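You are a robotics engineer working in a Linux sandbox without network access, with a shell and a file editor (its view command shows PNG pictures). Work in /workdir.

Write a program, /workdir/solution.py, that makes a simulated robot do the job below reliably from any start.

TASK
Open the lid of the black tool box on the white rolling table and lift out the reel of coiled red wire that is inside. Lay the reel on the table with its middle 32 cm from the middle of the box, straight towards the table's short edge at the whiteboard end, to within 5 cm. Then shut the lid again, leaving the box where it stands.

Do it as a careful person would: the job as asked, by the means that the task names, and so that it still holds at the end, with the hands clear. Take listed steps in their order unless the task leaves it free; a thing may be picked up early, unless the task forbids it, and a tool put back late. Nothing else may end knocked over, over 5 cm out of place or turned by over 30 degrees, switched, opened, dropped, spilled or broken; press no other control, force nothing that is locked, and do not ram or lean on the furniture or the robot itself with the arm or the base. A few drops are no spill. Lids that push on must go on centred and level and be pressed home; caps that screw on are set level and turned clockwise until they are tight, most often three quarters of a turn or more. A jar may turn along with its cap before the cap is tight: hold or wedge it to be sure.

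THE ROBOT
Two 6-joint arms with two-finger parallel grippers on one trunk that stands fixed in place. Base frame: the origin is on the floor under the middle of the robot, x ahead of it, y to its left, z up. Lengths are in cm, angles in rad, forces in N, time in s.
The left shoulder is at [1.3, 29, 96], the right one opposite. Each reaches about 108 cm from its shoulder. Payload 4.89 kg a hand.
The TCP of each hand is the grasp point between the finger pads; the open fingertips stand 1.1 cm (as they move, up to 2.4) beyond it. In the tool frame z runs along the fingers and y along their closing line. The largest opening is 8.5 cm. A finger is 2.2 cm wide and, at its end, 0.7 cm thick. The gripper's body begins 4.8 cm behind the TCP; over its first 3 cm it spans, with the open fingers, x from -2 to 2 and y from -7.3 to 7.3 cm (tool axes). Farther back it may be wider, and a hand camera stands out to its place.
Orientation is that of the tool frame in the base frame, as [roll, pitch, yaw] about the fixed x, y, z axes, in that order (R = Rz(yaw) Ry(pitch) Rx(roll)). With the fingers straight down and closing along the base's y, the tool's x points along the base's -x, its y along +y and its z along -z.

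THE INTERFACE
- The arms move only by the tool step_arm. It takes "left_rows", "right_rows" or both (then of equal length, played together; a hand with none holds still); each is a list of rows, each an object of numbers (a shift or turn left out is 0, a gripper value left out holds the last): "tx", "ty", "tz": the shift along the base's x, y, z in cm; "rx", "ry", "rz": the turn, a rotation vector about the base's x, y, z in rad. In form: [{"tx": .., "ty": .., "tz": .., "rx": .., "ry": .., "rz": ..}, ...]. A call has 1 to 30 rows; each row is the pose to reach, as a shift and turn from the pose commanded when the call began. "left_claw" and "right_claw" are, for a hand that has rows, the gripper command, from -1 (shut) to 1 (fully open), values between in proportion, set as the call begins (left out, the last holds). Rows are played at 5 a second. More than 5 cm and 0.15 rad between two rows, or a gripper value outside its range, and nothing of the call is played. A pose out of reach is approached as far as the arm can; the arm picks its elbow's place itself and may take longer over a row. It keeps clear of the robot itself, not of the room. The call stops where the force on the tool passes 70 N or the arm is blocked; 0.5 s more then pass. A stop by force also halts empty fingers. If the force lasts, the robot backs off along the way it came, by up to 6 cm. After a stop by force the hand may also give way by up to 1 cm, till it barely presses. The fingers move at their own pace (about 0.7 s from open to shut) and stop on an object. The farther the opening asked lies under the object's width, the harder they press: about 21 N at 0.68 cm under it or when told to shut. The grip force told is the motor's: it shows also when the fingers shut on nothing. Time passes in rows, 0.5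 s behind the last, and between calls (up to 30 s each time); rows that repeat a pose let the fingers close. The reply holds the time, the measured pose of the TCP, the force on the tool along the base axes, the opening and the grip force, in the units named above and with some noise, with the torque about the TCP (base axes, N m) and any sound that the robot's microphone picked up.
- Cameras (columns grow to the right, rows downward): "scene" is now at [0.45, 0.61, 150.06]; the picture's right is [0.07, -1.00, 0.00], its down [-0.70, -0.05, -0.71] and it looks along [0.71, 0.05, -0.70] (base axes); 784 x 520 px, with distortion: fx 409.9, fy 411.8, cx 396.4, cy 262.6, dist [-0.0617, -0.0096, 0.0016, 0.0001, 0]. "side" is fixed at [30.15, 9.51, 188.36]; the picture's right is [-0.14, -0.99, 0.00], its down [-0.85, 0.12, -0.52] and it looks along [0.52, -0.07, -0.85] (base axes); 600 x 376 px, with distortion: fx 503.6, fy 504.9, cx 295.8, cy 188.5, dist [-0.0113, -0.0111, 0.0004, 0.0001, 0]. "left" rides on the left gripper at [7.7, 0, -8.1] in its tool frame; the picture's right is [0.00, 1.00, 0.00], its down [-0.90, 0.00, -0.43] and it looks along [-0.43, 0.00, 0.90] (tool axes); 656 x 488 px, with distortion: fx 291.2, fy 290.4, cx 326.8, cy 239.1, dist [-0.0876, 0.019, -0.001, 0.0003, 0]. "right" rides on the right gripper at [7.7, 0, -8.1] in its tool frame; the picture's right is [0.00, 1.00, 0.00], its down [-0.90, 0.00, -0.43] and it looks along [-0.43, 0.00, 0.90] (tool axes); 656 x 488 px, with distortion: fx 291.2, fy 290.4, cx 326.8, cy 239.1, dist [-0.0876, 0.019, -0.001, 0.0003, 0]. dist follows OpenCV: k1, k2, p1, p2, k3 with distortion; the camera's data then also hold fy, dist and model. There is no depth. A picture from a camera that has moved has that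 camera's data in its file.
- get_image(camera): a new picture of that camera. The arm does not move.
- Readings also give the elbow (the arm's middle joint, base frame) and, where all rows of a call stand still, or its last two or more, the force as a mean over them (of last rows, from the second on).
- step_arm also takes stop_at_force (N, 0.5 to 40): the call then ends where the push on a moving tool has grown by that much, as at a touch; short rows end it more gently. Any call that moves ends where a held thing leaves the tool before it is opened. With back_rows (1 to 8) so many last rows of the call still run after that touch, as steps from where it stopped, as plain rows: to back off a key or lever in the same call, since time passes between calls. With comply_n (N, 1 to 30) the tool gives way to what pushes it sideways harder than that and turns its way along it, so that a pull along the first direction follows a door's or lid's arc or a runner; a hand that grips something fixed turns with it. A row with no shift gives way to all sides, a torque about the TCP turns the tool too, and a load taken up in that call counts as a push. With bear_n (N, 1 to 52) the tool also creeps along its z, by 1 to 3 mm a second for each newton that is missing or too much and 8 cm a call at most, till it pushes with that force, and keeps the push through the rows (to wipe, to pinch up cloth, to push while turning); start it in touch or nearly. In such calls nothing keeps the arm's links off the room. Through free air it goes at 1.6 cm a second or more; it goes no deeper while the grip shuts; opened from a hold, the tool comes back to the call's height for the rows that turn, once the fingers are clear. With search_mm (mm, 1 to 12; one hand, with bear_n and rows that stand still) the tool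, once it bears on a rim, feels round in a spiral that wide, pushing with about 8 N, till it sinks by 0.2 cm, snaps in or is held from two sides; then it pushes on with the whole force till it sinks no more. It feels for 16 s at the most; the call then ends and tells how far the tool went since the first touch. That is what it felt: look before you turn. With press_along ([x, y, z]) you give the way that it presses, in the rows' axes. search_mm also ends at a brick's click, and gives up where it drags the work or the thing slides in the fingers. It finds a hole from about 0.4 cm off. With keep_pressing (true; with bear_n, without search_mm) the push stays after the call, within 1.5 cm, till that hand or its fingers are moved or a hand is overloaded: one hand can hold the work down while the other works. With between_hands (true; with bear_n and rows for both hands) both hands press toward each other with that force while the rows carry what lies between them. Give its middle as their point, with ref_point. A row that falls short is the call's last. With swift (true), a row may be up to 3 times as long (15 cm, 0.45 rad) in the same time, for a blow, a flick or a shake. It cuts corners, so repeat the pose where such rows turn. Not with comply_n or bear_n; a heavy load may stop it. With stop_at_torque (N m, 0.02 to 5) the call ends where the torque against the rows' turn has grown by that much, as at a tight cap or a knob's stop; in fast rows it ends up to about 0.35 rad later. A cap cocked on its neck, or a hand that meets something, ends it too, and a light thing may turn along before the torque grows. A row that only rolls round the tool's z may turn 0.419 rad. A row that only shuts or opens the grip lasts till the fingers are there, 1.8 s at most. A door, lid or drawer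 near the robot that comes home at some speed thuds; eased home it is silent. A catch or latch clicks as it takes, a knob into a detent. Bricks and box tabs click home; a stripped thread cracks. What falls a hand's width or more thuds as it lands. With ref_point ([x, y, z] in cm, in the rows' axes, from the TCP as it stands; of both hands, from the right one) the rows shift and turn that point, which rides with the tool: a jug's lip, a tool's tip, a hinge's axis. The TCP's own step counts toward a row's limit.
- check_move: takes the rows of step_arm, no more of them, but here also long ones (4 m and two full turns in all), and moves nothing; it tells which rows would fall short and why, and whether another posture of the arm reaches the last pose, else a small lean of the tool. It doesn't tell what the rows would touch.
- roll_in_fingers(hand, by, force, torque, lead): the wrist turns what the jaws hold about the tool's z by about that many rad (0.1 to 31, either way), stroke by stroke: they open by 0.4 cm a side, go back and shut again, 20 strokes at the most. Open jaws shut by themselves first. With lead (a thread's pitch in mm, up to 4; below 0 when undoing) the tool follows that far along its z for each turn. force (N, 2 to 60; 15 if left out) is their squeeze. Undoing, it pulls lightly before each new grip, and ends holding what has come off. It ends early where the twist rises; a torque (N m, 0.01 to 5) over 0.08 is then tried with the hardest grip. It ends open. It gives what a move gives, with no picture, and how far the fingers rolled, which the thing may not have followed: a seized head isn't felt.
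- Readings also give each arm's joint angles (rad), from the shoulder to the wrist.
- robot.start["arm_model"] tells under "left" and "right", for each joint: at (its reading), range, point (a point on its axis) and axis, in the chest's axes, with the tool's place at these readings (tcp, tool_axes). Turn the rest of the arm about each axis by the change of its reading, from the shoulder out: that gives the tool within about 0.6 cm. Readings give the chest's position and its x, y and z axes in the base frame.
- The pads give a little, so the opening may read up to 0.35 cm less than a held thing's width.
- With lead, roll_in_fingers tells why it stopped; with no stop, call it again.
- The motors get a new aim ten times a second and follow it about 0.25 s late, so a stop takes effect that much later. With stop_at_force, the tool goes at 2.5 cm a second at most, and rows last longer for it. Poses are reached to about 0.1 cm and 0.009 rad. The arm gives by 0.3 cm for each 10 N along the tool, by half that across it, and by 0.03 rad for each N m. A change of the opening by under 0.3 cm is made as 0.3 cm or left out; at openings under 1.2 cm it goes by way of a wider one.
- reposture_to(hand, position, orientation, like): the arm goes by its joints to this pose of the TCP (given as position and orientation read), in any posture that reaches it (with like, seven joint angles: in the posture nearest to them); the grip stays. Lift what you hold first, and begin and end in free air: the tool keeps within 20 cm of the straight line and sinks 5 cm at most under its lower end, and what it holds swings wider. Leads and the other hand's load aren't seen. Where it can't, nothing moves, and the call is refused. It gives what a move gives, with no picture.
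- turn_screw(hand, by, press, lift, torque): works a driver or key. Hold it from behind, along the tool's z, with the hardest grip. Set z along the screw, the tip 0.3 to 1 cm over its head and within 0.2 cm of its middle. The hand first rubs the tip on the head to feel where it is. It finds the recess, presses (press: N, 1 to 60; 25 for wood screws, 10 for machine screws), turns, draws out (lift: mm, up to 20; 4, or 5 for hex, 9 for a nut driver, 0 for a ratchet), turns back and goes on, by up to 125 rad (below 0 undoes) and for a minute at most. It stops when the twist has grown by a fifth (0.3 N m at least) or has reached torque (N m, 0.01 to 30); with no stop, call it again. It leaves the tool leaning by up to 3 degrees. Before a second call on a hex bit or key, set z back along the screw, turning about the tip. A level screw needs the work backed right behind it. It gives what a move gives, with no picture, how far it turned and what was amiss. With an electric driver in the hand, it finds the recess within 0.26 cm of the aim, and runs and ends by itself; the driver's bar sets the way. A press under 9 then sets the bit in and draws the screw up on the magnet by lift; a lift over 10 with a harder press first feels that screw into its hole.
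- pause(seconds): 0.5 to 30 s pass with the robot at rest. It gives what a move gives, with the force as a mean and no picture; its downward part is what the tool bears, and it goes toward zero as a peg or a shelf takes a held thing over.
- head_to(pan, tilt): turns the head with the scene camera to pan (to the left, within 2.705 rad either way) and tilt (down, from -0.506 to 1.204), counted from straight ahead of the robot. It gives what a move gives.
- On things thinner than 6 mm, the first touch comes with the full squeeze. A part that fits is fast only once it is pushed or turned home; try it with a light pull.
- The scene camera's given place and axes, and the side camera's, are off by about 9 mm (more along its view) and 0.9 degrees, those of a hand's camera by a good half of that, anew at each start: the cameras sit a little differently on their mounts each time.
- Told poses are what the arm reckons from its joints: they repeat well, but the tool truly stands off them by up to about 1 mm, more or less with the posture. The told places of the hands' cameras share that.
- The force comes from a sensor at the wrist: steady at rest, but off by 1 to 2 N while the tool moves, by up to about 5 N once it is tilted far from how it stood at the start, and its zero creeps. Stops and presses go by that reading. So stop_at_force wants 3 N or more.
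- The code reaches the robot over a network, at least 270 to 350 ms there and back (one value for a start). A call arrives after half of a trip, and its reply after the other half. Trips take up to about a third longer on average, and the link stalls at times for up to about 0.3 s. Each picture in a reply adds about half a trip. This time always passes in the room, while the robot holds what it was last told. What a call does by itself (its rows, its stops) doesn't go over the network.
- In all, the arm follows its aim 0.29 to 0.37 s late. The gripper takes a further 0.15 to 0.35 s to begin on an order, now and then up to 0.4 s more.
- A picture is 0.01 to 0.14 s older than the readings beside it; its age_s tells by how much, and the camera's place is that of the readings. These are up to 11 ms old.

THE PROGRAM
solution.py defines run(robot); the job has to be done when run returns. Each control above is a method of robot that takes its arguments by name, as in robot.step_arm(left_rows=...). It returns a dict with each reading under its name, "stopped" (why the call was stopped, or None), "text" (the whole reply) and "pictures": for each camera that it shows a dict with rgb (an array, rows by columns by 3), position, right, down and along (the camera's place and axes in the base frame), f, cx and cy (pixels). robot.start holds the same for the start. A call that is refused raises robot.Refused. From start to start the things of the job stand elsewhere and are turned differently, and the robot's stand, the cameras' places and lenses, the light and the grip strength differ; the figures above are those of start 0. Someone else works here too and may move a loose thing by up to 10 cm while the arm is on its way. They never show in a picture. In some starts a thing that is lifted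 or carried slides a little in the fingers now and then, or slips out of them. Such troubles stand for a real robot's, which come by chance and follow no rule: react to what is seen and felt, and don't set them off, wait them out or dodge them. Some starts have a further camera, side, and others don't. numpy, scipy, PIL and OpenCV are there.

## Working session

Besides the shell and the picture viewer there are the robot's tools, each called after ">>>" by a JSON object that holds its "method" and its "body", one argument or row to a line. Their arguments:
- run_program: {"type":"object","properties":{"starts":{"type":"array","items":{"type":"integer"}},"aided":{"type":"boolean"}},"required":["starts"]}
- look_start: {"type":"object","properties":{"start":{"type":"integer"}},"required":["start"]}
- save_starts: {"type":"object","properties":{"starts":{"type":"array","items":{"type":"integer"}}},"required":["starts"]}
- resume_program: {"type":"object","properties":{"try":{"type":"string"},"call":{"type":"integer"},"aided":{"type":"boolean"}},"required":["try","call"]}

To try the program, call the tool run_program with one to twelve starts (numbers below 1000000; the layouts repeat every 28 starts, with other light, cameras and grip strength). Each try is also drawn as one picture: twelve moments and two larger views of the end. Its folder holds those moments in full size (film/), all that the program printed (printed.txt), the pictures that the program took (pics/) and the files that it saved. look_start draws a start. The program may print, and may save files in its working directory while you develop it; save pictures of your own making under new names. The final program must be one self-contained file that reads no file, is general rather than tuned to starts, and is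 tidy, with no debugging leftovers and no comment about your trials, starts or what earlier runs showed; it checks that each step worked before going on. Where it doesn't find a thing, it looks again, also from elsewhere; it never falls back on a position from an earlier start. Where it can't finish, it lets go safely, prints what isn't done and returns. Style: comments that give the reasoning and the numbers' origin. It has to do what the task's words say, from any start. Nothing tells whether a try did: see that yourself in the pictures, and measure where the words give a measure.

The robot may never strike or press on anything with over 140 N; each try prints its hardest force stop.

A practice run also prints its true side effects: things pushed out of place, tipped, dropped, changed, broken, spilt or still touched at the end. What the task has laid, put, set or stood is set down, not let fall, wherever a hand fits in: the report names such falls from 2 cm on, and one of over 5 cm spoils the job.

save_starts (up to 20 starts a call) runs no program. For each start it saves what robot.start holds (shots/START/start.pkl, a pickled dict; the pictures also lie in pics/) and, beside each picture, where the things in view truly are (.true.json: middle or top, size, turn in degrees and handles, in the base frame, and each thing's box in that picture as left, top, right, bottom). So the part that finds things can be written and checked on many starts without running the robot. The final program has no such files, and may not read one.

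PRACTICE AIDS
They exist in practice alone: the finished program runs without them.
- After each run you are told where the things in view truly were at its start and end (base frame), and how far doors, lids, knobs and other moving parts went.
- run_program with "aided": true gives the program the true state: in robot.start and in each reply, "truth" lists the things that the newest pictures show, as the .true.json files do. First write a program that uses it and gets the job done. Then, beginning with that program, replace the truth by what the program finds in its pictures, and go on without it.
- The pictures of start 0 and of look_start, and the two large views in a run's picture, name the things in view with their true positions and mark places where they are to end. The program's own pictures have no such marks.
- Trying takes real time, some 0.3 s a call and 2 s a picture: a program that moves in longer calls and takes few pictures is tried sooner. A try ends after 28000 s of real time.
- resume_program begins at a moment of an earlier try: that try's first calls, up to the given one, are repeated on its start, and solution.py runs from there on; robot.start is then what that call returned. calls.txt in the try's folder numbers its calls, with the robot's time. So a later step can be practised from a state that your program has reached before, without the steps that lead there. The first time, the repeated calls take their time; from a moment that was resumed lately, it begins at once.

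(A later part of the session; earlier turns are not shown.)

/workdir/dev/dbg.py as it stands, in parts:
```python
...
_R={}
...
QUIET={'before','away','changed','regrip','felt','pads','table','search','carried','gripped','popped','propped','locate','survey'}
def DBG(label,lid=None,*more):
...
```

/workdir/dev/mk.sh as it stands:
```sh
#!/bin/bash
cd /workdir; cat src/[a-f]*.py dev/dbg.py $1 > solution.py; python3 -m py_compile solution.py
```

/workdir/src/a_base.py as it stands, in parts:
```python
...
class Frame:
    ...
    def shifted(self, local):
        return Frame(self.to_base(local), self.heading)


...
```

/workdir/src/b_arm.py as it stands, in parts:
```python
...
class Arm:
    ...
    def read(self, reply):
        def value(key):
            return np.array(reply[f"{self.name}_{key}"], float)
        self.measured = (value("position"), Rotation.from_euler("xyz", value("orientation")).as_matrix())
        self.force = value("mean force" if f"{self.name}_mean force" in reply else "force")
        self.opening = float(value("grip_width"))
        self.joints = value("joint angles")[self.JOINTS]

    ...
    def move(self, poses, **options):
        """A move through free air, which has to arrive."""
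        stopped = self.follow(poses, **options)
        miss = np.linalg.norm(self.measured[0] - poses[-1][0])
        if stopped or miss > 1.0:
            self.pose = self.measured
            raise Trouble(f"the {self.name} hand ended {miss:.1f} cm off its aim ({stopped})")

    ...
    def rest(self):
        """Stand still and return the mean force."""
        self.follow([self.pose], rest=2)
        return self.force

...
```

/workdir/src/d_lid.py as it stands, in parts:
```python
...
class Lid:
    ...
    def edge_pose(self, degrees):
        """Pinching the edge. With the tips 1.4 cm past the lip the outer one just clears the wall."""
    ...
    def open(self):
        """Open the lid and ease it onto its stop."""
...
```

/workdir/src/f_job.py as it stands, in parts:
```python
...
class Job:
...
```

```bash
cd /workdir; cat src/d_lid.py
```

```text
# --------------------------------------------------------------------- lid

FEEL_OPENING = 3.6      # takes in the lip even if its height is 1.3 cm off
EDGE_OPENING = 5.0      # takes in the lid's edge with 1.8 cm to spare on each side
OFF_MIDDLE = 1.8        # where the 7 cm wide lip is pinched, so that the bracing wrist clears the box's corner
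LIP_LAG = -8.0          # level fingers would hang the wrist down to the table's edge
PROP_DEGREES = 50.0     # well short of the lid's balance at about 62 degrees
AJAR_DEGREES = 2.5      # here the lid comes to lie on its catch
PRESS_SPOT = np.array([-6.5, 0.0, 17.9])    # on the shut lid, between its front and its handle


class Lid:
    """Opens and shuts the lid with one hand, while the other braces or props.

    A hand that turned with the lid all the way would end out of reach, so there
    are two grips: on the lip's faces, the only hold a shut lid gives, and from
    the open side on wall and lip together (the edge). The `lag` of a grip is
    the angle by which the fingers rise from the plane of the lid's rim.
    """

    def __init__(self, box, hand, helper):
        self.box, self.hand, self.helper = box, hand, helper
        self.grip, self.propped = None, False       # what holds the lid just now
        # The two hands come in from either side, as far as the wrist allows, to make room.
        for self.lip_slant in (-20, -15, -10):
            if hand.ease([self.lip_pose(), self.lip_pose(gap=4.0)]) > 0.27:
                break
        # The less the lag changes on the way, the less the edge has to slide in the pinch.
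        for self.last_pitch, self.edge_slant in itertools.product(range(40, 10, -5), (0, -10, -20, -30)):
            edge = [self.edge_pose(PROP_DEGREES), self.edge_pose(OPEN_DEGREES)]
            if hand.ease(edge) > 0.5:
                break
        others = [self.lip_pose(), self.lip_pose(PROP_DEGREES), raised(self.press_pose(), 8)]
        self.in_reach = min(hand.ease(edge + others), helper.ease([self.brace_pose(), self.prop_pose()])) > 0

    def finger_pose(self, tip, degrees, lag, slant, opening):
        """Jaws one above the other, the leading corners of their tips round `tip` (lid frame)."""
        box, side = self.box, self.hand.side
        axes = tool_axes(box.heading + slant * side, 0, 90 * side)
        lead = np.max(tip_corners(axes, opening) @ box.back) * box.back
        lead += (tip_reach(opening) * axes[:, 2] @ box.left) * box.left
        tipped = turn(box.left, degrees - lag)
        return box.to_base(on_lid(tip, degrees)) - tipped @ lead, tipped @ axes

    def lip_pose(self, degrees=0.0, gap=0.05, rise=0.0, opening=LIP_THICKNESS):
        tip = [LID_FRONT - gap, OFF_MIDDLE * self.helper.side, LIP_MIDDLE + rise]
        return self.finger_pose(tip, degrees, LIP_LAG, self.lip_slant, opening)

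    def edge_pose(self, degrees):
        """Pinching the edge. With the tips 1.4 cm past the lip the outer one just clears the wall."""
        # A pinch at under 50 degrees of lag squeezes the edge out, while
        # fingers that point up by over 12 degrees hang the wrist down to the table.
        lag = degrees - np.interp(degrees, [PROP_DEGREES, OPEN_DEGREES], [-12, self.last_pitch])
        along, _, across = turn([0, 1, 0], -lag).T
        width = (LIP_CORNER - RIM_CORNER) @ across
        return self.finger_pose(LIP_CORNER + 1.4 * along - width / 2 * across, degrees, lag,
                                self.edge_slant, width)

    def brace_pose(self, gap=0.0, aside=0.0):
        """Shut fingertips on the front wall under the lip, the hand clear of wall, table and other hand."""
        side = self.helper.side
        axes = tool_axes(self.box.heading - 55 * side, 32, -75 * side)
        corners = tip_corners(axes, 0)
        spot = self.box.to_base(BRACE_SPOT + [-gap, (OFF_MIDDLE + aside) * side, 0])
        return spot - corners[np.argmax(corners @ self.box.back)], axes

    def prop_pose(self, degrees=PROP_DEGREES, gap=0.0):
        """Shut fingers, 2.2 cm deep under the rim near the lid's corner."""
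        side = self.helper.side
        axes = tool_axes(self.box.heading - 40 * side, 10, -90 * side)
        rim = self.box.to_base(on_lid(RIM_CORNER + [0, 14 * side, 0], degrees))
        return rim - (0.9 + gap) * UP - (tip_reach(0) - 2.2) * axes[:, 2], axes

    def press_pose(self):
        """Shut fingertips on the shut lid; leaning back gives the arm 8 cm more reach."""
        axes = tool_axes(self.box.heading, 70)
        corners = tip_corners(axes, 0)
        return self.box.to_base(PRESS_SPOT) - corners[np.argmin(corners[:, 2])], axes

    def swing(self, start, end):
        """Follow the lid's arc in the present grip; 3 degrees a row are 5.5 cm a second."""
        angles = np.linspace(start, end, int(abs(end - start) / 3) + 2)
        self.hand.move([self.grip(degrees) for degrees in angles], rest=2)
        if self.hand.opening < 0.4:
            raise Trouble("the lid slipped out of the fingers")

    def pinch(self, grip, least, most):
        if not least < self.hand.jaws(0) < most:
            raise Trouble(f"the jaws shut to {self.hand.opening:.1f} cm, which does not fit the lid")
        self.grip = grip

    def face_lip(self):
        self.hand.travel(self.lip_pose(gap=4.0, rise=14.0), opening=FEEL_OPENING)
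        self.hand.rest()
        self.hand.move([self.lip_pose(gap=2.5, opening=FEEL_OPENING)], stop_at_force=6.0)

    def feel_front(self, degrees):
        """With the jaws round the lip, touch the lid's front wall and correct the box's place by it."""
        hand, inward = self.hand, turn(self.box.left, degrees) @ self.box.back
        hand.move([self.lip_pose(degrees, gap=2.0, opening=FEEL_OPENING)], step=1.5)
        if not hand.touch(3.5 * inward):
            raise Trouble("the fingers did not meet the lid's front")
        off = (hand.measured[0] - self.lip_pose(degrees, opening=FEEL_OPENING)[0]) @ inward
        self.box = self.box.shifted([off / (inward @ self.box.back), 0, 0])

    def feel_top(self, force=3.0):
        """From close above, touch or press the lid's top; return how far it lies over its shut height."""
        hand, shut = self.hand, self.press_pose()
        met = hand.touch((shut[0][2] - 1.5 - hand.pose[0][2]) * UP, force)
        height = hand.measured[0][2] - shut[0][2]
        if not met:
            raise Trouble("the fingers did not meet the lid's top")
        hand.move([raised(shut, height + 1.0)], step=0.5)
        return height

    def face_top(self):
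        self.hand.travel(raised(self.press_pose(), 8), opening=0)
        self.hand.rest()
        self.hand.move([raised(self.press_pose(), 2.0)], stop_at_force=6.0)

    def take_lip(self, degrees):
        self.hand.move([self.lip_pose(degrees)], step=0.5)
        idle = self.hand.rest()
        self.idle = idle # DBG
        self.pinch(self.lip_pose, 0.5, 1.2)
        return idle

    def take_edge(self, degrees):
        self.hand.move([self.edge_pose(degrees)], step=1.5)
        self.hand.rest()
        self.idle = self.hand.force # DBG
        self.pinch(self.edge_pose, 0.9, 2.0)

    def let_go(self, opening):
        self.grip = None
        self.hand.jaws(opening)
        self.hand.move([backed(self.hand.pose, 7)], step=2.0)

    def pop_catch(self):
        """Pinch the lip and lift it bit by bit while the hands squeeze the box between lip and foot.

        Alone, the box tips at 10 N on the lip. Each newton of squeeze adds about
        one more, by its leverage and by the brace's friction. As both hands act
        on one upright line and cancel out, the box neither slides nor turns.
        """
        hand, brace, back = self.hand, self.helper, self.box.back
        hand_idle = self.take_lip(0)
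        # The brace comes in from its own side and slips under the other hand last.
        path = [backed(self.brace_pose(gap=4.0, aside=8.0), 12, 12),
                backed(self.brace_pose(gap=2.0, aside=4.0), 6, 2),
                self.brace_pose(gap=1.0, aside=4.0),
                self.brace_pose(gap=1.0)]
        brace.travel(path[0], opening=0)
        brace.move(path[1:], step=2.0)
        brace_idle = brace.rest()
        brace.move([self.brace_pose(gap=0.1)], step=0.5)
        held, spot = hand.pose, self.brace_pose()
        pull = push = rise = squeeze = lift = risen = 0.0
        for _ in range(40):
            tipping = risen > 0.3 and lift > 8
            wanted = max(6.0, lift - 1.0) + (4.0 if tipping else 0.0)
            # The two arms in series give 0.06 cm for each newton.
            change = np.clip(0.05 * (wanted - squeeze), -0.05, 0.2)
            push += change if squeeze < 3 else change / 2
            pull += 0 if squeeze < 3 else change / 2
            rise += 0.12 if squeeze > wanted - 3 and not tipping else 0
            stopped = play({hand: [(held[0] - pull * back + rise * UP, held[1])] * 3,
                            brace: [(spot[0] + push * back - rise / 3 * UP, spot[1])] * 3})
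            squeeze, lift = (brace_idle - brace.force) @ back, (hand_idle - hand.force)[2]
            risen = hand.measured[0][2] - held[0][2]
            most = max(lift, locals().get('most', 0)) # DBG
            # Free of the catch, the lid weighs about 3 N at its lip.
            free = risen > 0.45 and lift < 6.5
            # A catch takes 40 N at the most; what holds more is not forced.
            if stopped or free or lift > 42 or hand.opening < 0.4:
                break
        DBG('catch',None,most)
        play({hand: [(held[0] + (rise if free else 0) * UP, held[1])] * 2,
              brace: [self.brace_pose(gap=0.3)] * 2})
        brace.move(path[::-1], step=3.0)
        if hand.opening < 0.4:
            raise Trouble("the lip slipped out of the fingers")
        if not free:
            raise Trouble(f"the catch held at {lift:.0f} N")

    def prop(self):
        """Bring the other hand under the rim, so that this one can change its grip."""
        under = self.prop_pose(gap=1.5)
        self.helper.travel(backed(under, 10), opening=0)
        self.helper.move([under], step=2.0)
        if not self.helper.touch(3.0 * UP):
            raise Trouble("the other hand did not meet the lid's rim")
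        self.propped = True
        DBG('propped',self,self.helper.measured[0]-self.prop_pose()[0])

    def unprop(self):
        self.propped = False
        under = self.prop_pose(gap=1.5)
        self.helper.move([under, backed(under, 10)], step=2.0)
        self.helper.park()

    def open(self):
        """Open the lid and ease it onto its stop."""
        self.face_top()
        self.box = self.box.shifted([0, 0, self.feel_top()])
        self.hand.move([raised(self.press_pose(), 8)])
        self.face_lip()
        self.feel_front(0)
        DBG('lip',self)
        self.pop_catch()
        DBG('popped',self)
        self.swing(4, PROP_DEGREES)
        self.prop()
        self.let_go(FEEL_OPENING)
        self.hand.move([backed(self.edge_pose(PROP_DEGREES), 7)], opening=EDGE_OPENING)
        self.take_edge(PROP_DEGREES)
        DBG('changed',self)
        self.unprop()
        self.swing(PROP_DEGREES, OPEN_DEGREES - 0.5)
        self.let_go(EDGE_OPENING)
        DBG('open',self)

    def lower(self):
        """Ease the open lid down onto its catch, and press its lip home."""
        self.hand.travel(backed(self.edge_pose(OPEN_DEGREES), 10), opening=EDGE_OPENING)
        self.take_edge(OPEN_DEGREES)
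        DBG('regrip',self)
        self.swing(OPEN_DEGREES, PROP_DEGREES)
        self.prop()
        self.let_go(EDGE_OPENING)
        self.hand.move([self.lip_pose(PROP_DEGREES, gap=6.0)], opening=FEEL_OPENING)
        DBG('before',self)
        self.feel_front(PROP_DEGREES)
        DBG('felt',self)
        self.take_lip(PROP_DEGREES)
        DBG('changed',self)
        self.unprop()
        self.swing(PROP_DEGREES, AJAR_DEGREES)
        DBG('ajar',self)
        # The arm is stiffer across the fingers than along them, so from here the catch snaps in more softly.
        self.hand.touch(-1.8 * UP, 20.0)
        DBG('home',self)
        self.grip = None
        self.hand.jaws(FEEL_OPENING)
        self.hand.move([self.lip_pose(gap=2.5, rise=1.0), self.lip_pose(gap=4.0, rise=14.0)], step=2.0)
        DBG('away',self)

    def press_home(self):
        """Feel whether the lid lies as low as it did when shut; if not, press on it, harder each time."""
        self.face_top()
        forces = [20.0, 30.0, 40.0]
        # Lying on its catch, the lid is 0.65 cm higher at this spot.
        while self.feel_top() > 0.3:
            DBG('AJAR',self)
            if not forces:
                raise Trouble("the lid stays ajar")
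            self.feel_top(forces.pop(0))
        DBG('then',self,self.hand.pose[0][2]-1-self.press_pose()[0][2])
        self.hand.move([raised(self.press_pose(), 8)])

    def ease_off(self):
        """After a trouble, bring the lid to a rest with whichever hand has it, and withdraw both."""
        hand, helper = self.hand, self.helper
        if self.grip and hand.opening > 0.4:
            self.propped = False
            helper.withdraw()
            now = min(range(round(OPEN_DEGREES)), key=lambda d: np.linalg.norm(self.grip(d)[0] - hand.pose[0]))
            end = OPEN_DEGREES if self.grip == self.edge_pose else min(now, AJAR_DEGREES)
            hand.follow([self.grip(degrees) for degrees in np.linspace(now, end, 20)])
        hand.jaws(EDGE_OPENING)
        hand.withdraw()
        if self.propped:
            # At 7 degrees the fingers still fit between the lid and the box.
            helper.follow([self.prop_pose(degrees) for degrees in np.linspace(PROP_DEGREES, 7, 20)])
        helper.withdraw()
```

```bash
cd /workdir; cat src/e_reel.py src/f_job.py; cat dev/dbg.py
```

```text
# -------------------------------------------------------------------- reel

CARRY_RISE = 15.5       # takes the reel 3 cm over the box's wall, in case it slides in the fingers
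SHIFT_RISE = 1.5        # just clear of the table, for a reel that is nearly on its place


def clearance(spheres, box, degrees):
    """The least gap between these spheres and the box with its lid at this angle."""
    local = box.to_local(spheres[:, :3])
    over_rim = local[:, 2] - HINGE[2]
    # Measured from the middle of the walls, which taper by 0.05 cm per cm.
    out = np.abs(local[:, :2]) - BOX_WALLS - 0.05 * np.minimum(over_rim, 0)[:, None]
    level = np.linalg.norm(np.maximum(out, 0), axis=1) - np.minimum(out.max(axis=1), 0)
    walls = np.hypot(level, np.maximum(over_rim, 0)) - LID_WALL / 2
    half = np.array([10.9, 19.6, 4.0])
    in_lid = (local - HINGE) @ turn([0, 1, 0], degrees) - half * [-1, 0, 1]
    lid = np.linalg.norm(np.maximum(np.abs(in_lid) - half, 0), axis=1)
    return np.min(np.minimum(walls, lid) - spheres[:, 3])


def reel_pose(foot, heading, lean):
    """Jaws across both flanges of the reel that lies on `foot`, the fingertips 0.4 cm over the ground.

    The hand leans about its closing line only, so the reel stays flat in it.
    """
    axes = tool_axes(heading, 90 - lean)
    corners = tip_corners(axes, 2 * REEL_RADIUS)
    pads = (tip_reach(2 * REEL_RADIUS) - 1.0) * axes[:, 2]
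    return foot - pads * [1, 1, 0] + (0.4 - corners[:, 2].min()) * UP, axes


def judge(arm, pose, box, degrees, opening=FULL_OPENING):
    """How good a pose at the reel is (0 or less: unusable), and the roll of the last joint there."""
    joints = arm.solve(pose)
    above = None if joints is None else arm.solve(raised(pose, CARRY_RISE), joints)
    if above is None:
        return 0.0, 0.0
    # Beyond 2 cm of room and 0.6 rad of bend in the elbow, more is no better.
    room = clearance(arm.spheres(joints, opening), box, degrees) / 2.0
    return min(room, (min(joints[2], above[2]) - 0.2) / 0.4, 1.0), joints[5]


def plan_carry(arms, start, end, box, degrees):
    """The arm and the grip (lean, heading at the start, heading at the end) that suit best, or None."""
    headings = box.heading + np.arange(0, 360, 30)
    best, plan = 0.15, None
    for lean, arm in itertools.product((0, -8, 8, -16, 16, -24, 24), arms):
        ceiling = 1 - abs(lean) / 80
        if ceiling <= best:
            break
        picks = [(*judge(arm, reel_pose(start, heading, lean), box, degrees), heading) for heading in headings]
        if max(picks)[0] * ceiling <= best:
            continue
        places = [(*judge(arm, reel_pose(end, heading, lean), box, degrees), heading) for heading in headings]
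        for (first, roll, heading), (second, last_roll, last) in itertools.product(picks, places):
            # The wrist has to get from one to the other the short way.
            twist = abs((last - heading + 180) % 360 - 180)
            if twist <= 90 and abs(last_roll - roll) < 2.2:
                score = min(first, second) * ceiling - twist / 1000 - abs(roll) / 100
                if score > best:
                    best, plan = score, (arm, lean, heading, last)
    return plan


def holds_reel(arm):
    # Sunk in the fingers, it is still held by its coil, which is a little narrower than the flanges.
    return 2 * REEL_RADIUS - 1.5 < arm.opening < 2 * REEL_RADIUS + 0.5


def set_down(arm, pose):
    """From above this pose, lower the held reel until it stands."""
    height = min(3.0, arm.pose[0][2] - pose[0][2])
    arm.move([raised(pose, height)], step=2.0)
    # A reel that has slid in the fingers lands early; a second touch tells that from a false stop.
    landed = arm.touch(-(height + 1.0) * UP)
    if landed and arm.measured[0][2] > pose[0][2] + 0.5:
        landed = arm.touch((pose[0][2] - 1.0 - arm.pose[0][2]) * UP)
    DBG('landed',None,landed,arm.measured[0]-pose[0],arm.opening)
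    if not landed:
        raise Trouble("the reel did not meet the table")


def rise_from(arm, pose):
    arm.follow([raised(arm.pose, pose[0][2] + CARRY_RISE - arm.pose[0][2])], step=2.0)


def carry(arm, pick, place):
    """From above the reel: take it, lift it as high as the way needs, set it down, and rise."""
    nearly_there = np.linalg.norm(place[0] - pick[0]) < 4.0 and np.allclose(place[1], pick[1])
    over_place = raised(place, SHIFT_RISE if nearly_there else CARRY_RISE)
    over_pick = raised(pick, over_place[0][2] - pick[0][2])
    try:
        arm.rest()
        arm.move([pick], step=0.55, stop_at_force=5.0)
        arm.jaws(0)
        DBG('gripped',None,arm.opening)
        if not holds_reel(arm):
            raise Trouble(f"the jaws shut to {arm.opening:.1f} cm, not on the reel")
        arm.move([raised(pick, 1.0), over_pick, over_place], step=1.5)
        DBG('carried',None,arm.opening)
        if not holds_reel(arm):
            raise Trouble("the reel slipped out of the fingers")
        set_down(arm, place)
    except Trouble:
        arm.rest()      # the jaws need a moment to shut on nothing
        if holds_reel(arm):
            nearer = min(pick, place, key=lambda pose: np.linalg.norm((pose[0] - arm.pose[0])[:2]))
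            arm.follow([raised(nearer, max(SHIFT_RISE, arm.pose[0][2] - nearer[0][2]))], step=1.5)
            set_down(arm, nearer)
        raise
    finally:
        arm.jaws(FULL_OPENING)
        rise_from(arm, place)


def plan_drag(arms, top, shift, box, degrees):
    """The arm and the pose that best put shut fingertips on this point, to go on by `shift`."""
    options = []
    for arm, lean, heading in itertools.product(arms, (0, -16, 16, -32, 32), range(0, 360, 15)):
        axes = tool_axes(box.heading + heading, 90 - lean)
        corners = tip_corners(axes, 0)
        place = top - corners[corners[:, 2] < corners[:, 2].min() + 0.1].mean(axis=0)
        score = min(judge(arm, (point, axes), box, degrees, 0)[0] for point in (place, place + shift))
        options.append((score - abs(lean) / 200, arm, (place, axes)))
    score, arm, pose = max(options, key=lambda option: option[0])
    if score <= 0:
        raise Trouble("the reel is out of reach")
    return arm, pose


def drag(arm, pose, shift):
    """From above the reel: draw it along by its top with shut fingertips, and rise.

    This gets it out of a corner, and lays it flat if it stands on its rim.
    """
    arm.rest()
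    arm.follow([raised(pose, 2.0)], stop_at_force=6.0)
    if arm.touch(-3.5 * UP):
        DBG('top',None,arm.measured[0]-pose[0])
        arm.follow([arm.shifted(shift)], step=0.4, bear_n=4.0, press_along=[0, 0, -1])
        DBG('dragged',None,arm.measured[0]-pose[0],arm.force)
        arm.pose = arm.measured
    rise_from(arm, pose)
    arm.jaws(FULL_OPENING)


# --------------------------------------------------------------------- job

TRIES = 5
# Pan and tilt (rad): straight at the table first, then to both sides, nearer and farther.
HEAD_POSES = [(0.1, 0.65), (0.6, 0.7), (-0.5, 0.7), (0.1, 0.95), (0.1, 0.4)]
# Places of a hand's camera and the points it faces, in the box frame.
BOX_LOOKS = [((-24, 0, 46), (3, 0, 12)), ((-30, -14, 50), (3, 0, 12)), ((-30, 14, 50), (3, 0, 12))]
REEL_LOOKS = [((-10, -28, 38), (0, -28, 0)), ((-7, -6, 38), (0, -6, 0)), ((-7, 10, 38), (0, 10, 0)),
              ((-22, -12, 38), (-16, -12, 0)), ((-4, -36, 38), (18, -34, 0))]


class Job:
    def __init__(self, robot):
        self.robot = robot
        self.arms = [Arm(robot, "left"), Arm(robot, "right")]
        self.box = self.table_heading = self.view = self.unconfirmed = None
        self.is_open, self.latched, self.reel_set_down = False, True, False

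    @property
    def lid_degrees(self):
        return OPEN_DEGREES if self.is_open else 0.0

    def nearest(self, point):
        return sorted(self.arms, key=lambda arm: np.linalg.norm(self.box.to_base(point) - arm.pivots[0]))

    def make_room(self, arm=None):
        for other in self.arms:
            if other is not arm:
                other.park()

    def head_view(self):
        view = View(self.robot.get_image(camera="scene")["pictures"]["scene"])
        for arm in self.arms:
            view.hide(arm.spheres(arm.joints, arm.opening))
        return view

    def hand_views(self, looks, arms):
        """Pictures from each of these places that an arm can reach."""
        for place, target in self.box.to_base(looks):
            # Rolling the camera round to the far side brings the wrist nearer to the shoulder.
            for roll, arm in itertools.product((0, 60, -60), arms):
                pose = camera_pose(place, target, self.box.heading, roll)
                if arm.ease([pose]):
                    self.make_room(arm)
                    arm.travel(pose, opening=FULL_OPENING)
                    yield arm.look()
                    break

    def find_box(self):
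        for arm in self.arms:
            arm.calibrate()
            arm.park()
        for pan, tilt in HEAD_POSES:
            self.robot.head_to(pan=pan, tilt=tilt)
            view = self.head_view()
            self.box = search_box(view)
            self.table_heading = find_table(view, self.box) if self.box else None
            if self.table_heading is not None:
                return
        raise Trouble("no shut black box behind a table's edge is in sight")

    def choose_lid(self):
        arms = self.nearest(HINGE)
        for lid in (Lid(self.box, *arms), Lid(self.box, *arms[::-1])):
            if lid.in_reach:
                return lid
        raise Trouble("the lid is out of reach")

    def survey(self):
        """Look at the box from close by, to learn its place and whether it is open."""
        lid = self.choose_lid()
        for self.view in self.hand_views(BOX_LOOKS, [lid.hand, lid.helper]):
            found = locate_box(self.view, self.box)
            if found:
                box, self.is_open = found
                DBG('survey',None,self.box.to_local(box.origin),box.heading-self.box.heading,self.is_open)
                # A place known by touch is better than a picture's, unless the box has moved since.
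                moved = np.linalg.norm(box.origin - self.box.origin) > 1.2 or abs(box.heading - self.box.heading) > 2.5
                if self.latched or moved:
                    self.box = box
                return
        raise Trouble("the box is not where it was seen")

    def bring_lid(self, wanted_open):
        """Open or shut the lid from whatever state it is in, until a picture shows it so."""
        for tries_left in range(TRIES, -1, -1):
            self.survey()
            if self.is_open == wanted_open and (self.is_open or self.latched):
                return
            if not tries_left:
                raise Trouble("the lid would not " + ("open" if wanted_open else "shut"))
            lid = self.choose_lid()
            self.make_room(lid.hand)
            try:
                if self.is_open:
                    lid.lower()
                if not self.latched:
                    lid.press_home()
                self.latched = not wanted_open
                if wanted_open:
                    lid.open()
                self.box = lid.box
            except Trouble as trouble:
                print(f"Easing off, as {trouble}.")
                lid.ease_off()

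    def search_reel(self):
        """The spot under the reel, and its axis if it stands on its rim; from new views if need be."""
        coils = []
        for view in itertools.chain([self.view], self.hand_views(REEL_LOOKS, self.nearest(GOAL / 2))):
            reel = find_reel(view, self.box)
            if reel is not None:
                return reel, None
            coils += filter(None, [find_coil(view, self.box)])
        if not coils:
            raise Trouble("the reel is not in sight")
        return max(coils, key=lambda coil: coil[0])[1:]

    def free_reel(self, reel, axis, goal):
        """Draw a reel that cannot be gripped 5 cm toward open ground; if on its rim, along its axis."""
        inside = beyond_wall(*self.box.to_local(reel)[:2]) < 0
        way = unit(((self.box.origin if inside else goal) - reel) * [1, 1, 0])
        shift = 5.0 * way if axis is None else np.copysign(5.0, axis @ way) * axis
        top = reel + (REEL_HEIGHT if axis is None else 2 * REEL_RADIUS) * UP
        arm, pose = plan_drag(self.arms, top, shift, self.box, self.lid_degrees)
        DBG('drag',None,arm.name,self.box.to_local(top),self.box.axes.T@shift,self.box.axes.T@pose[1][:,2])
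        self.make_room(arm)
        arm.travel(raised(pose, CARRY_RISE), opening=0)
        drag(arm, pose, shift)
        self.view = arm.look()

    def carry_reel(self, reel, goal, arm, lean, heading, last_heading):
        DBG('plan',None,arm.name,lean,heading-self.box.heading,last_heading-self.box.heading)
        self.make_room(arm)
        arm.travel(raised(reel_pose(reel, heading, lean), CARRY_RISE), opening=FULL_OPENING)
        # A last look from right above, as the reel, or the box with it, may have been moved meanwhile.
        view = arm.look()
        seen, earlier, self.unconfirmed = find_reel(view, self.box), self.unconfirmed, None
        # A wall can hide it from here. Then it has to be found on the same spot a second time from elsewhere.
        if seen is None and earlier is not None and np.linalg.norm(earlier - reel) < 1.5:
            seen = reel
        if seen is None or np.linalg.norm(seen - reel) > 1.5:
            self.unconfirmed = reel
            self.survey()
            self.view = self.view if seen is None else view
            return
        try:
            carry(arm, reel_pose(seen, heading, lean), reel_pose(goal, last_heading, lean))
            self.reel_set_down = True
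        except Trouble as trouble:
            print(f"Looking for the reel again, as {trouble}.")
        self.view = arm.look()

    def lay_reel(self):
        """Move the reel from wherever it is seen, until it has been set down and shows flat on its place."""
        for _ in range(3 * TRIES):
            goal = Frame(self.box.origin, self.table_heading).to_base(GOAL)
            reel, axis = self.search_reel()
            # 2 cm here leave 3 cm of the tolerance for the error of the pictures.
            if self.reel_set_down and axis is None and np.linalg.norm(reel - goal) < 2.0:
                return
            self.reel_set_down = False
            plan = axis is None and plan_carry(self.arms, reel, goal, self.box, self.lid_degrees)
            if plan:
                self.carry_reel(reel, goal, *plan)
            else:
                self.free_reel(reel, axis, goal)
        raise Trouble("the reel would not stay on its place")


def run(robot):
    _wrap(robot) # DBG
    job = Job(robot)
    steps = [("find the box", job.find_box),
             ("open the lid", lambda: job.bring_lid(True)),
             ("lay the reel on the table", job.lay_reel),
             ("shut the lid", lambda: job.bring_lid(False)),
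             ("see that the reel is still on its place", job.lay_reel)]
    for index, (_, step) in enumerate(steps):
        try:
            step()
        except Trouble as trouble:
            print(f"Stopped, as {trouble}. Not done:", "; ".join(name for name, _ in steps[index:]))
            break
    else:
        print("The reel lies on its place and the lid is shut.")
    # Each step lets go and draws back even when it fails, so the way to the parking places is free.
    for arm in job.arms:
        try:
            arm.park()
        except Trouble as trouble:
            print(f"Not parked, as {trouble}.")

np.set_printoptions(precision=2, suppress=True, linewidth=160)
_R={}
def _tr(rep,name):
    for t in rep.get('truth',[]) or []:
        if t['name']==name: return t
QUIET={'before','away','changed','regrip','felt','pads','table','search','carried','gripped','popped','propped','locate','survey'}
def DBG(label,lid=None,*more):
    if label in QUIET: return
    robot=_R['robot']; s=''
    if lid is not None:
        h=lid.hand; s=f" w {h.opening} F {lid.box.axes.T@(h.force-getattr(lid,'idle',0))}"
        if 'truth' in robot.start and _R.get('pics',True):
            t=_tr(robot.get_image(camera='side' if 'side' in robot.start['pictures'] else 'scene'),'tool box lid')
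            if t:
                a=t['axis']; s+=f" angle {t['now']} hinge-est {lid.box.to_local(t['pivot'])-HINGE} dyaw {np.degrees(np.arctan2(-a[0],a[1]))-lid.box.heading:.1f}"
    print(label+s,*[round(float(m),2) if isinstance(m,(float,np.floating)) else m for m in more])
def _wrap(robot):
    _R['robot']=robot
    f=robot.step_arm
    known=set(robot.start.keys())
    def g(**k):
        r=f(**k)
        for l in r['text'].split('\n'):
            key=l.split(':')[0]
            if key not in known and 'joints allow' not in key and not l.startswith('stopped'): 
                if 'mean' not in l and 'so far' not in l: print('   >>',r['time_s'],l[:150])
        return r
    try: robot.step_arm=g
    except Exception as e: print(e)
```

```bash
cd /workdir; cp -r src src_old5; python3 - <<'E'
p='src/d_lid.py'
s=open(p).read()
old='''        self.hand.move([self.edge_pose(degrees)], step=1.5)
        self.hand.rest()
        self.idle = self.hand.force # DBG
'''
new='''        # Gently, as a push of about 4 N on the open lid's edge tips the box.
        self.hand.rest()
        self.hand.move([self.edge_pose(degrees)], step=0.3, stop_at_force=3.0)
        self.idle = self.hand.rest() # DBG
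'''
assert old in s
open(p,'w').write(s.replace(old,new))
E
cat > dev/r16.py <<'E'

import os,random
QUIET|={'reel','coil','plan','landed','lip','open','top','dragged','ajar','home','then'}
_run=run
def run(robot):
    _R['pics']=False
    random.seed(os.urandom(4))
    survey=Job.survey; done=set()
    def wrong(job):
        survey(job)
        key=(job.is_open,job.reel_set_down)
        if key in ((True,True),) and key not in done:
            done.add(key); a=random.uniform(-1.8,1.8); d=random.uniform(3,8)
            s=np.array([d*np.cos(a),d*np.sin(a),0]); print('BELIEF OFF',key,s)
            job.box=job.box.shifted(s)
    Job.survey=wrong
    _run(robot)
E
dev/mk.sh dev/r16.py
```

```text
(no output)
```

>>> {"method": "run_program", "body": {
  "starts": [10,18,1,3,5,7,12,14,20,22,24,26],
  "aided": true
}}

```text
start 10: the program ran to its end; ended at 344 s after 141 calls; force stops 0; side effects: none; picture: runs/057_start10/film.png
truly, at the start (base frame, cm): tool box lid middle [84.9, -10.4, 90.7], turned to -0.0 degrees (shut 0.0, open 105.0); rolling table top top [98.5, 15.6, 74.0], turned -90.0 degrees
truly, at the end (base frame, cm): tool box lid middle [84.8, -10.2, 90.7], turned to -0.0 degrees (shut 0.0, open 105.0); wire reel middle [84.3, -42.0, 75.4], turned -90.0 degrees; rolling table top top [98.5, 15.6, 74.0], turned -90.0 degrees
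truly, parts that move: tool box lid turns from 0 (shut) to 105 (open) degrees: -0 at the start, -0 to 105 on the way, -0 at the end
catch 13.49
BELIEF OFF (True, True) [ 6.85 -1.34  0.  ]
Easing off, as the right hand ended 7.0 cm off its aim (stopped in row 12 (right hand): the force on the tool changed by as much as was asked; the commanded pose now lies on the row's line, as far along as the tool got).
   >> 308.1 heard: click
The reel lies on its place and the lid is shut.

start 18: the program ran to its end; ended at 392 s after 152 calls; force stops 0; side effects: tool box was pushed out of place; picture: runs/057_start18/film.png
truly, at the start (base frame, cm): tool box lid middle [81.6, 18.0, 90.7], turned to -0.0 degrees (shut 0.0, open 105.0); rolling table top top [95.2, 44.0, 74.0], turned -90.0 degrees
truly, at the end (base frame, cm): tool box lid middle [75.7, 19.0, 90.7], turned to -0.0 degrees (shut 0.0, open 105.0); wire reel middle [74.9, -13.0, 75.4], turned -90.0 degrees
truly, parts that move: tool box lid turns from 0 (shut) to 105 (open) degrees: -0 at the start, -0 to 105 on the way, -0 at the end
catch 3.93
BELIEF OFF (True, True) [2.79 5.29 0.  ]
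   >> 227.3 the left forearm leant on something, up to 23 N
Easing off, as the left hand ended 3.7 cm off its aim (stopped in row 21 (left hand): the arm was blocked; the commanded pose is now the measured one).
   >> 317.0 heard: click
The reel lies on its place and the lid is shut.

start 1: the program ran to its end; ended at 353 s after 139 calls; force stops 0; side effects: none; picture: runs/057_start1/film.png
truly, at the start (base frame, cm): tool box lid middle [84.9, 32.2, 90.7], turned to -0.0 degrees (shut 0.0, open 105.0); rolling table top top [98.5, 58.2, 74.0], turned -90.0 degrees
truly, at the end (base frame, cm): tool box lid middle [84.9, 32.3, 90.7], turned to -0.0 degrees (shut 0.0, open 105.0); wire reel middle [85.1, -0.4, 75.4], turned -90.0 degrees
truly, parts that move: tool box lid turns from 0 (shut) to 105 (open) degrees: -0 at the start, -0 to 105 on the way, -0 at the end
catch 14.58
BELIEF OFF (True, True) [-1.41  6.83  0.  ]
Easing off, as the jaws shut to 0.6 cm, which does not fit the lid.
   >> 317.0 heard: click
The reel lies on its place and the lid is shut.

start 3: the program ran to its end; ended at 335 s after 134 calls; force stops 0; side effects: none; picture: runs/057_start3/film.png
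truly, at the start (base frame, cm): tool box lid middle [80.7, 8.4, 90.7], turned to -0.0 degrees (shut 0.0, open 105.0); rolling table top top [108.7, 17.2, 74.0], turned -135.0 degrees
truly, at the end (base frame, cm): tool box lid middle [80.8, 8.5, 90.7], turned to -0.0 degrees (shut 0.0, open 105.0); wire reel middle [57.7, -13.8, 75.4], turned -135.0 degrees; rolling table top top [108.7, 17.2, 74.0], turned -135.0 degrees
truly, parts that move: tool box lid turns from 0 (shut) to 105 (open) degrees: -0 at the start, -0 to 105 on the way, -0 at the end
catch 5.92
BELIEF OFF (True, True) [ 4.2  -2.28  0.  ]
Easing off, as the left hand ended 3.9 cm off its aim (stopped in row 23 (left hand): the force on the tool changed by as much as was asked; the commanded pose now lies on the row's line, as far along as the tool got).
   >> 300.4 heard: click
The reel lies on its place and the lid is shut.

start 5: the program ran to its end; ended at 378 s after 153 calls; force stops 0; side effects: none; picture: runs/057_start5/film.png
truly, at the start (base frame, cm): tool box lid middle [86.6, 9.6, 90.7], turned to -0.0 degrees (shut 0.0, open 105.0)
truly, at the end (base frame, cm): tool box lid middle [88.2, 7.7, 90.7], turned to -0.0 degrees (shut 0.0, open 105.0); wire reel middle [65.3, -14.6, 75.4], turned -135.0 degrees
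truly, parts that move: tool box lid turns from 0 (shut) to 105 (open) degrees: -0 at the start, -0 to 105 on the way, -0 at the end
catch 3.78
BELIEF OFF (True, True) [ 3.77 -3.55  0.  ]
Easing off, as the jaws shut to 0.9 cm, which does not fit the lid.
   >> 307.9 heard: click
The reel lies on its place and the lid is shut.

start 7: the program ran to its end; ended at 339 s after 134 calls; force stops 0; side effects: none; picture: runs/057_start7/film.png
truly, at the start (base frame, cm): tool box lid middle [84.9, 28.1, 90.7], turned to -0.0 degrees (shut 0.0, open 105.0); rolling table top top [98.5, 54.1, 74.0], turned -90.0 degrees
truly, at the end (base frame, cm): tool box lid middle [85.3, 28.2, 90.7], turned to -0.0 degrees (shut 0.0, open 105.0); wire reel middle [84.7, -3.7, 75.4], turned -60.0 degrees; rolling table top top [98.5, 54.1, 74.0], turned -90.0 degrees
truly, parts that move: tool box lid turns from 0 (shut) to 105 (open) degrees: -0 at the start, -0 to 105 on the way, -0 at the end
catch 6.48
BELIEF OFF (True, True) [6.67 1.24 0.  ]
Easing off, as the left hand ended 5.5 cm off its aim (stopped in row 18 (left hand): the force on the tool changed by as much as was asked; the commanded pose now lies on the row's line, as far along as the tool got).
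   >> 302.6 heard: click
The reel lies on its place and the lid is shut.

start 12: the program ran to its end; ended at 449 s after 168 calls; force stops 0; side effects: tool box was pushed out of place; picture: runs/057_start12/film.png
truly, at the start (base frame, cm): tool box lid middle [84.9, -6.0, 90.7], turned to -0.0 degrees (shut 0.0, open 105.0); rolling table top top [98.5, 20.0, 74.0], turned -90.0 degrees
truly, at the end (base frame, cm): tool box lid middle [79.6, -6.6, 90.7], turned to -0.0 degrees (shut 0.0, open 105.0); wire reel middle [79.9, -38.7, 75.4], turned -90.0 degrees; rolling table top top [98.5, 20.0, 74.0], turned -90.0 degrees
truly, parts that move: tool box lid turns from 0 (shut) to 105 (open) degrees: -0 at the start, -0 to 105 on the way, -0 at the end
catch 4.29
BELIEF OFF (True, True) [ 1.49 -6.59  0.  ]
   >> 225.8 the right forearm leant on something, up to 64 N
Easing off, as the right hand ended 3.9 cm off its aim (stopped in row 21 (right hand): the arm was blocked; the commanded pose is now the measured one).
Easing off, as the right hand ended 1.0 cm off its aim (None).
   >> 287.1 left hand out of reach, approached as far as the arm can: row 7 (row 7: joint 3 at its end (1 is at the shoulder); short by 2.0 cm and 0.0 rad)
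   >> 371.8 heard: click
The reel lies on its place and the lid is shut.

start 14: the program ran to its end; ended at 336 s after 134 calls; force stops 0; side effects: none; picture: runs/057_start14/film.png
truly, at the start (base frame, cm): tool box lid middle [84.9, -6.1, 90.7], turned to -0.0 degrees (shut 0.0, open 105.0); rolling table top top [98.5, 19.9, 74.0], turned -90.0 degrees
truly, at the end (base frame, cm): tool box lid middle [84.8, -6.1, 90.7], turned to -0.0 degrees (shut 0.0, open 105.0); wire reel middle [85.9, -37.7, 75.4], turned -90.0 degrees; rolling table top top [98.5, 19.9, 74.0], turned -90.0 degrees
truly, parts that move: tool box lid turns from 0 (shut) to 105 (open) degrees: -0 at the start, -0 to 105 on the way, -0 at the end
catch 11.3
BELIEF OFF (True, True) [ 3.72 -1.93  0.  ]
Easing off, as the right hand ended 4.7 cm off its aim (stopped in row 20 (right hand): the force on the tool changed by as much as was asked; the commanded pose now lies on the row's line, as far along as the tool got).
   >> 300.6 heard: click
The reel lies on its place and the lid is shut.

start 20: the program ran to its end; ended at 356 s after 134 calls; force stops 0; side effects: none; picture: runs/057_start20/film.png
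truly, at the start (base frame, cm): tool box lid middle [82.2, 18.0, 90.7], turned to -0.0 degrees (shut 0.0, open 105.0); rolling table top top [95.8, 44.0, 74.0], turned -90.0 degrees
truly, at the end (base frame, cm): tool box lid middle [82.2, 17.9, 90.7], turned to -0.0 degrees (shut 0.0, open 105.0); wire reel middle [82.0, -13.8, 75.4], turned -89.0 degrees; rolling table top top [95.8, 44.0, 74.0], turned -90.0 degrees
truly, parts that move: tool box lid turns from 0 (shut) to 105 (open) degrees: -0 at the start, -0 to 105 on the way, -0 at the end
catch 6.82
BELIEF OFF (True, True) [ 5.79 -2.9   0.  ]
Easing off, as the left hand ended 5.5 cm off its aim (stopped in row 18 (left hand): the force on the tool changed by as much as was asked; the commanded pose now lies on the row's line, as far along as the tool got).
   >> 318.8 heard: click
The reel lies on its place and the lid is shut.

start 22: the program ran to its end; ended at 342 s after 139 calls; force stops 0; side effects: none; picture: runs/057_start22/film.png
truly, at the start (base frame, cm): tool box lid middle [84.9, 18.4, 90.7], turned to -0.0 degrees (shut 0.0, open 105.0); rolling table top top [98.5, 44.4, 74.0], turned -90.0 degrees
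truly, at the end (base frame, cm): tool box lid middle [84.8, 18.5, 90.7], turned to -0.0 degrees (shut 0.0, open 105.0); wire reel middle [84.8, -13.9, 75.4], turned -60.0 degrees; rolling table top top [98.5, 44.4, 74.0], turned -90.0 degrees
truly, parts that move: tool box lid turns from 0 (shut) to 105 (open) degrees: -0 at the start, -0 to 105 on the way, -0 at the end
catch 8.6
BELIEF OFF (True, True) [ 7.4  -0.75  0.  ]
Easing off, as the left hand ended 8.0 cm off its aim (stopped in row 9 (left hand): the force on the tool changed by as much as was asked; the commanded pose now lies on the row's line, as far along as the tool got).
   >> 307.6 heard: click
The reel lies on its place and the lid is shut.

start 24: the program ran to its end; ended at 363 s after 141 calls; force stops 0; side effects: none; picture: runs/057_start24/film.png
truly, at the start (base frame, cm): tool box lid middle [84.9, 3.2, 90.7], turned to -0.0 degrees (shut 0.0, open 105.0); rolling table top top [98.5, 29.2, 74.0], turned -90.0 degrees
truly, at the end (base frame, cm): tool box lid middle [86.8, 3.8, 90.7], turned to -0.0 degrees (shut 0.0, open 105.0); wire reel middle [84.9, -29.0, 75.4], turned -90.0 degrees; rolling table top top [98.6, 29.2, 74.0], turned -90.0 degrees
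truly, parts that move: tool box lid turns from 0 (shut) to 105 (open) degrees: -0 at the start, -0 to 105 on the way, -0 at the end
catch 6.88
BELIEF OFF (True, True) [3.34 0.98 0.  ]
   >> 230.1 the left forearm leant on something, up to 62 N
Easing off, as the left hand ended 2.6 cm off its aim (stopped in row 21 (left hand): the arm was blocked; the commanded pose is now the measured one).
   >> 232.8 the left forearm leant on something, up to 9 N
   >> 245.7 right hand out of reach, approached as far as the arm can: row 6 (row 6: joint 3 at its end (1 is at the shoulder); short by 1.9 cm and 0.0 rad)
   >> 328.4 heard: click
The reel lies on its place and the lid is shut.

start 26: the program ran to its end; ended at 355 s after 138 calls; force stops 0; side effects: none; picture: runs/057_start26/film.png
truly, at the start (base frame, cm): tool box lid middle [81.8, 18.0, 90.7], turned to -0.0 degrees (shut 0.0, open 105.0); rolling table top top [95.4, 44.0, 74.0], turned -90.0 degrees
truly, at the end (base frame, cm): tool box lid middle [81.6, 18.3, 90.7], turned to -0.0 degrees (shut 0.0, open 105.0); wire reel middle [81.7, -14.0, 75.4], turned -89.0 degrees; rolling table top top [95.4, 44.0, 74.0], turned -90.0 degrees
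truly, parts that move: tool box lid turns from 0 (shut) to 105 (open) degrees: -0 at the start, -0 to 105 on the way, -0 at the end
catch 12.34
BELIEF OFF (True, True) [4.85 2.37 0.  ]
Easing off, as the left hand ended 5.4 cm off its aim (stopped in row 18 (left hand): the force on the tool changed by as much as was asked; the commanded pose now lies on the row's line, as far along as the tool got).
   >> 319.2 heard: click
The reel lies on its place and the lid is shut.
```

```bash
cd /workdir; ls runs/057_start12 runs/057_start12/film; grep -n -B8 -A8 'blocked' runs/057_start12/calls.txt | cut -c1-220
```

```text
runs/057_start12:
calls.txt
film
film.png
pics
printed.txt
solution.py

runs/057_start12/film:
00_0s.png
01_23s.png
02_39s.png
03_70s.png
04_97s.png
05_120s.png
06_156s.png
07_185s.png
08_242s.png
09_311s.png
10_368s.png
11_449s.png
```

View /workdir/runs/057_start12/film.png

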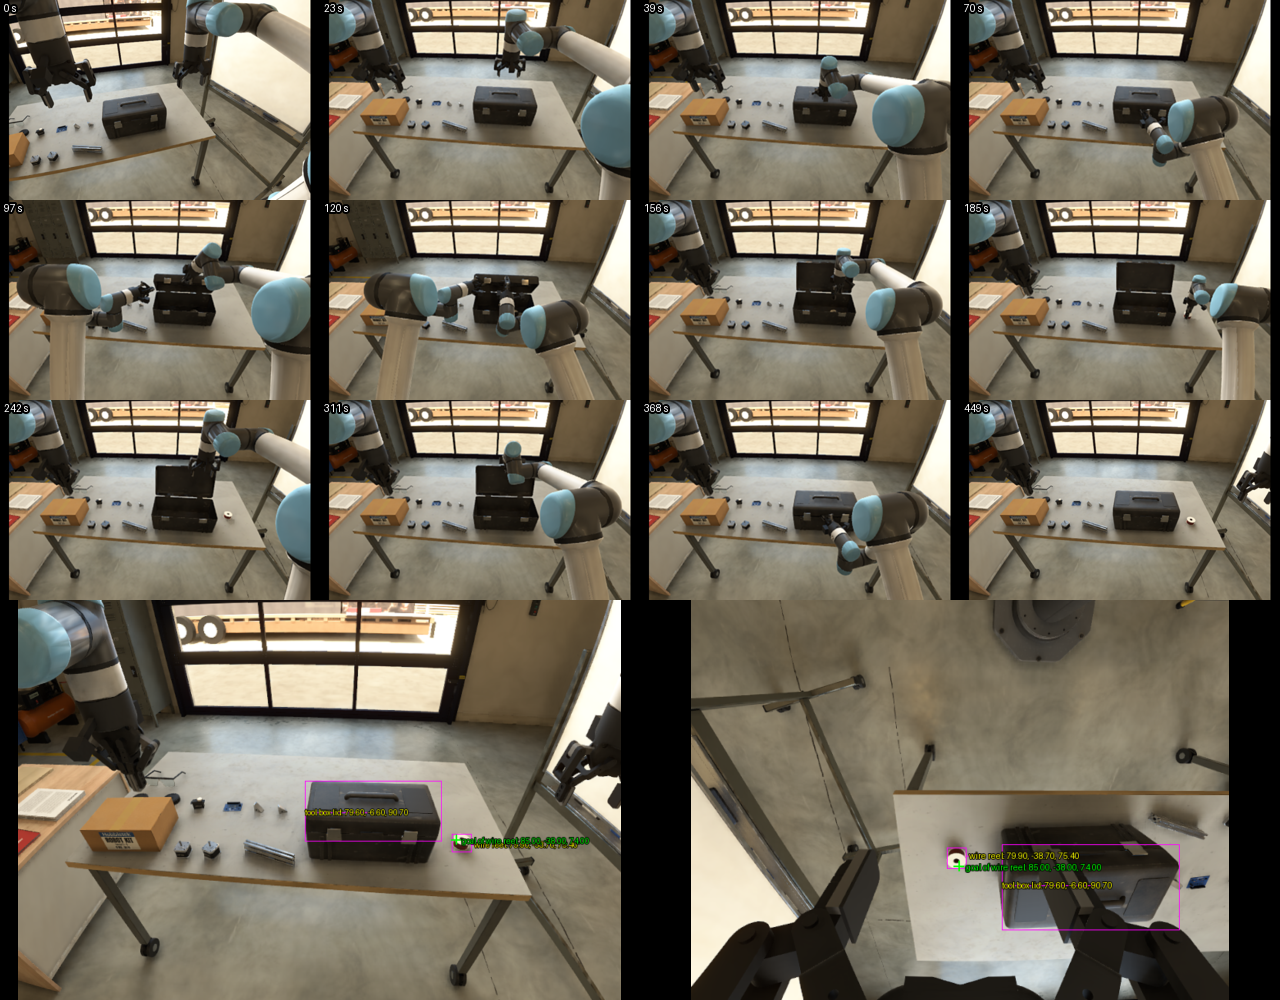

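```bash
cd /workdir; awk 'NR>=88 && NR<=112' runs/057_start12/calls.txt | cut -c1-260; echo; cat runs/057_start24/printed.txt
```

```text
88 225.8 s step_arm
89 229.0 s step_arm
90 231.9 s step_arm
91 234.7 s step_arm
92 236.9 s step_arm
93 241.9 s step_arm
94 243.5 s step_arm
95 243.9 s get_image
96 245.9 s step_arm
97 250.3 s step_arm
98 251.9 s step_arm
99 258.9 s step_arm
100 260.8 s step_arm
101 262.4 s step_arm
102 265.3 s step_arm
103 270.7 s step_arm
104 273.6 s step_arm
105 278.6 s step_arm
106 281.4 s step_arm
107 284.4 s step_arm
108 287.1 s step_arm
109 290.1 s step_arm
110 294.1 s step_arm
111 295.7 s step_arm
112 296.1 s get_image

catch 6.88
BELIEF OFF (True, True) [3.34 0.98 0.  ]
   >> 230.1 the left forearm leant on something, up to 62 N
Easing off, as the left hand ended 2.6 cm off its aim (stopped in row 21 (left hand): the arm was blocked; the commanded pose is now the measured one).
   >> 232.8 the left forearm leant on something, up to 9 N
   >> 245.7 right hand out of reach, approached as far as the arm can: row 6 (row 6: joint 3 at its end (1 is at the shoulder); short by 1.9 cm and 0.0 rad)
   >> 328.4 heard: click
The reel lies on its place and the lid is shut.
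```

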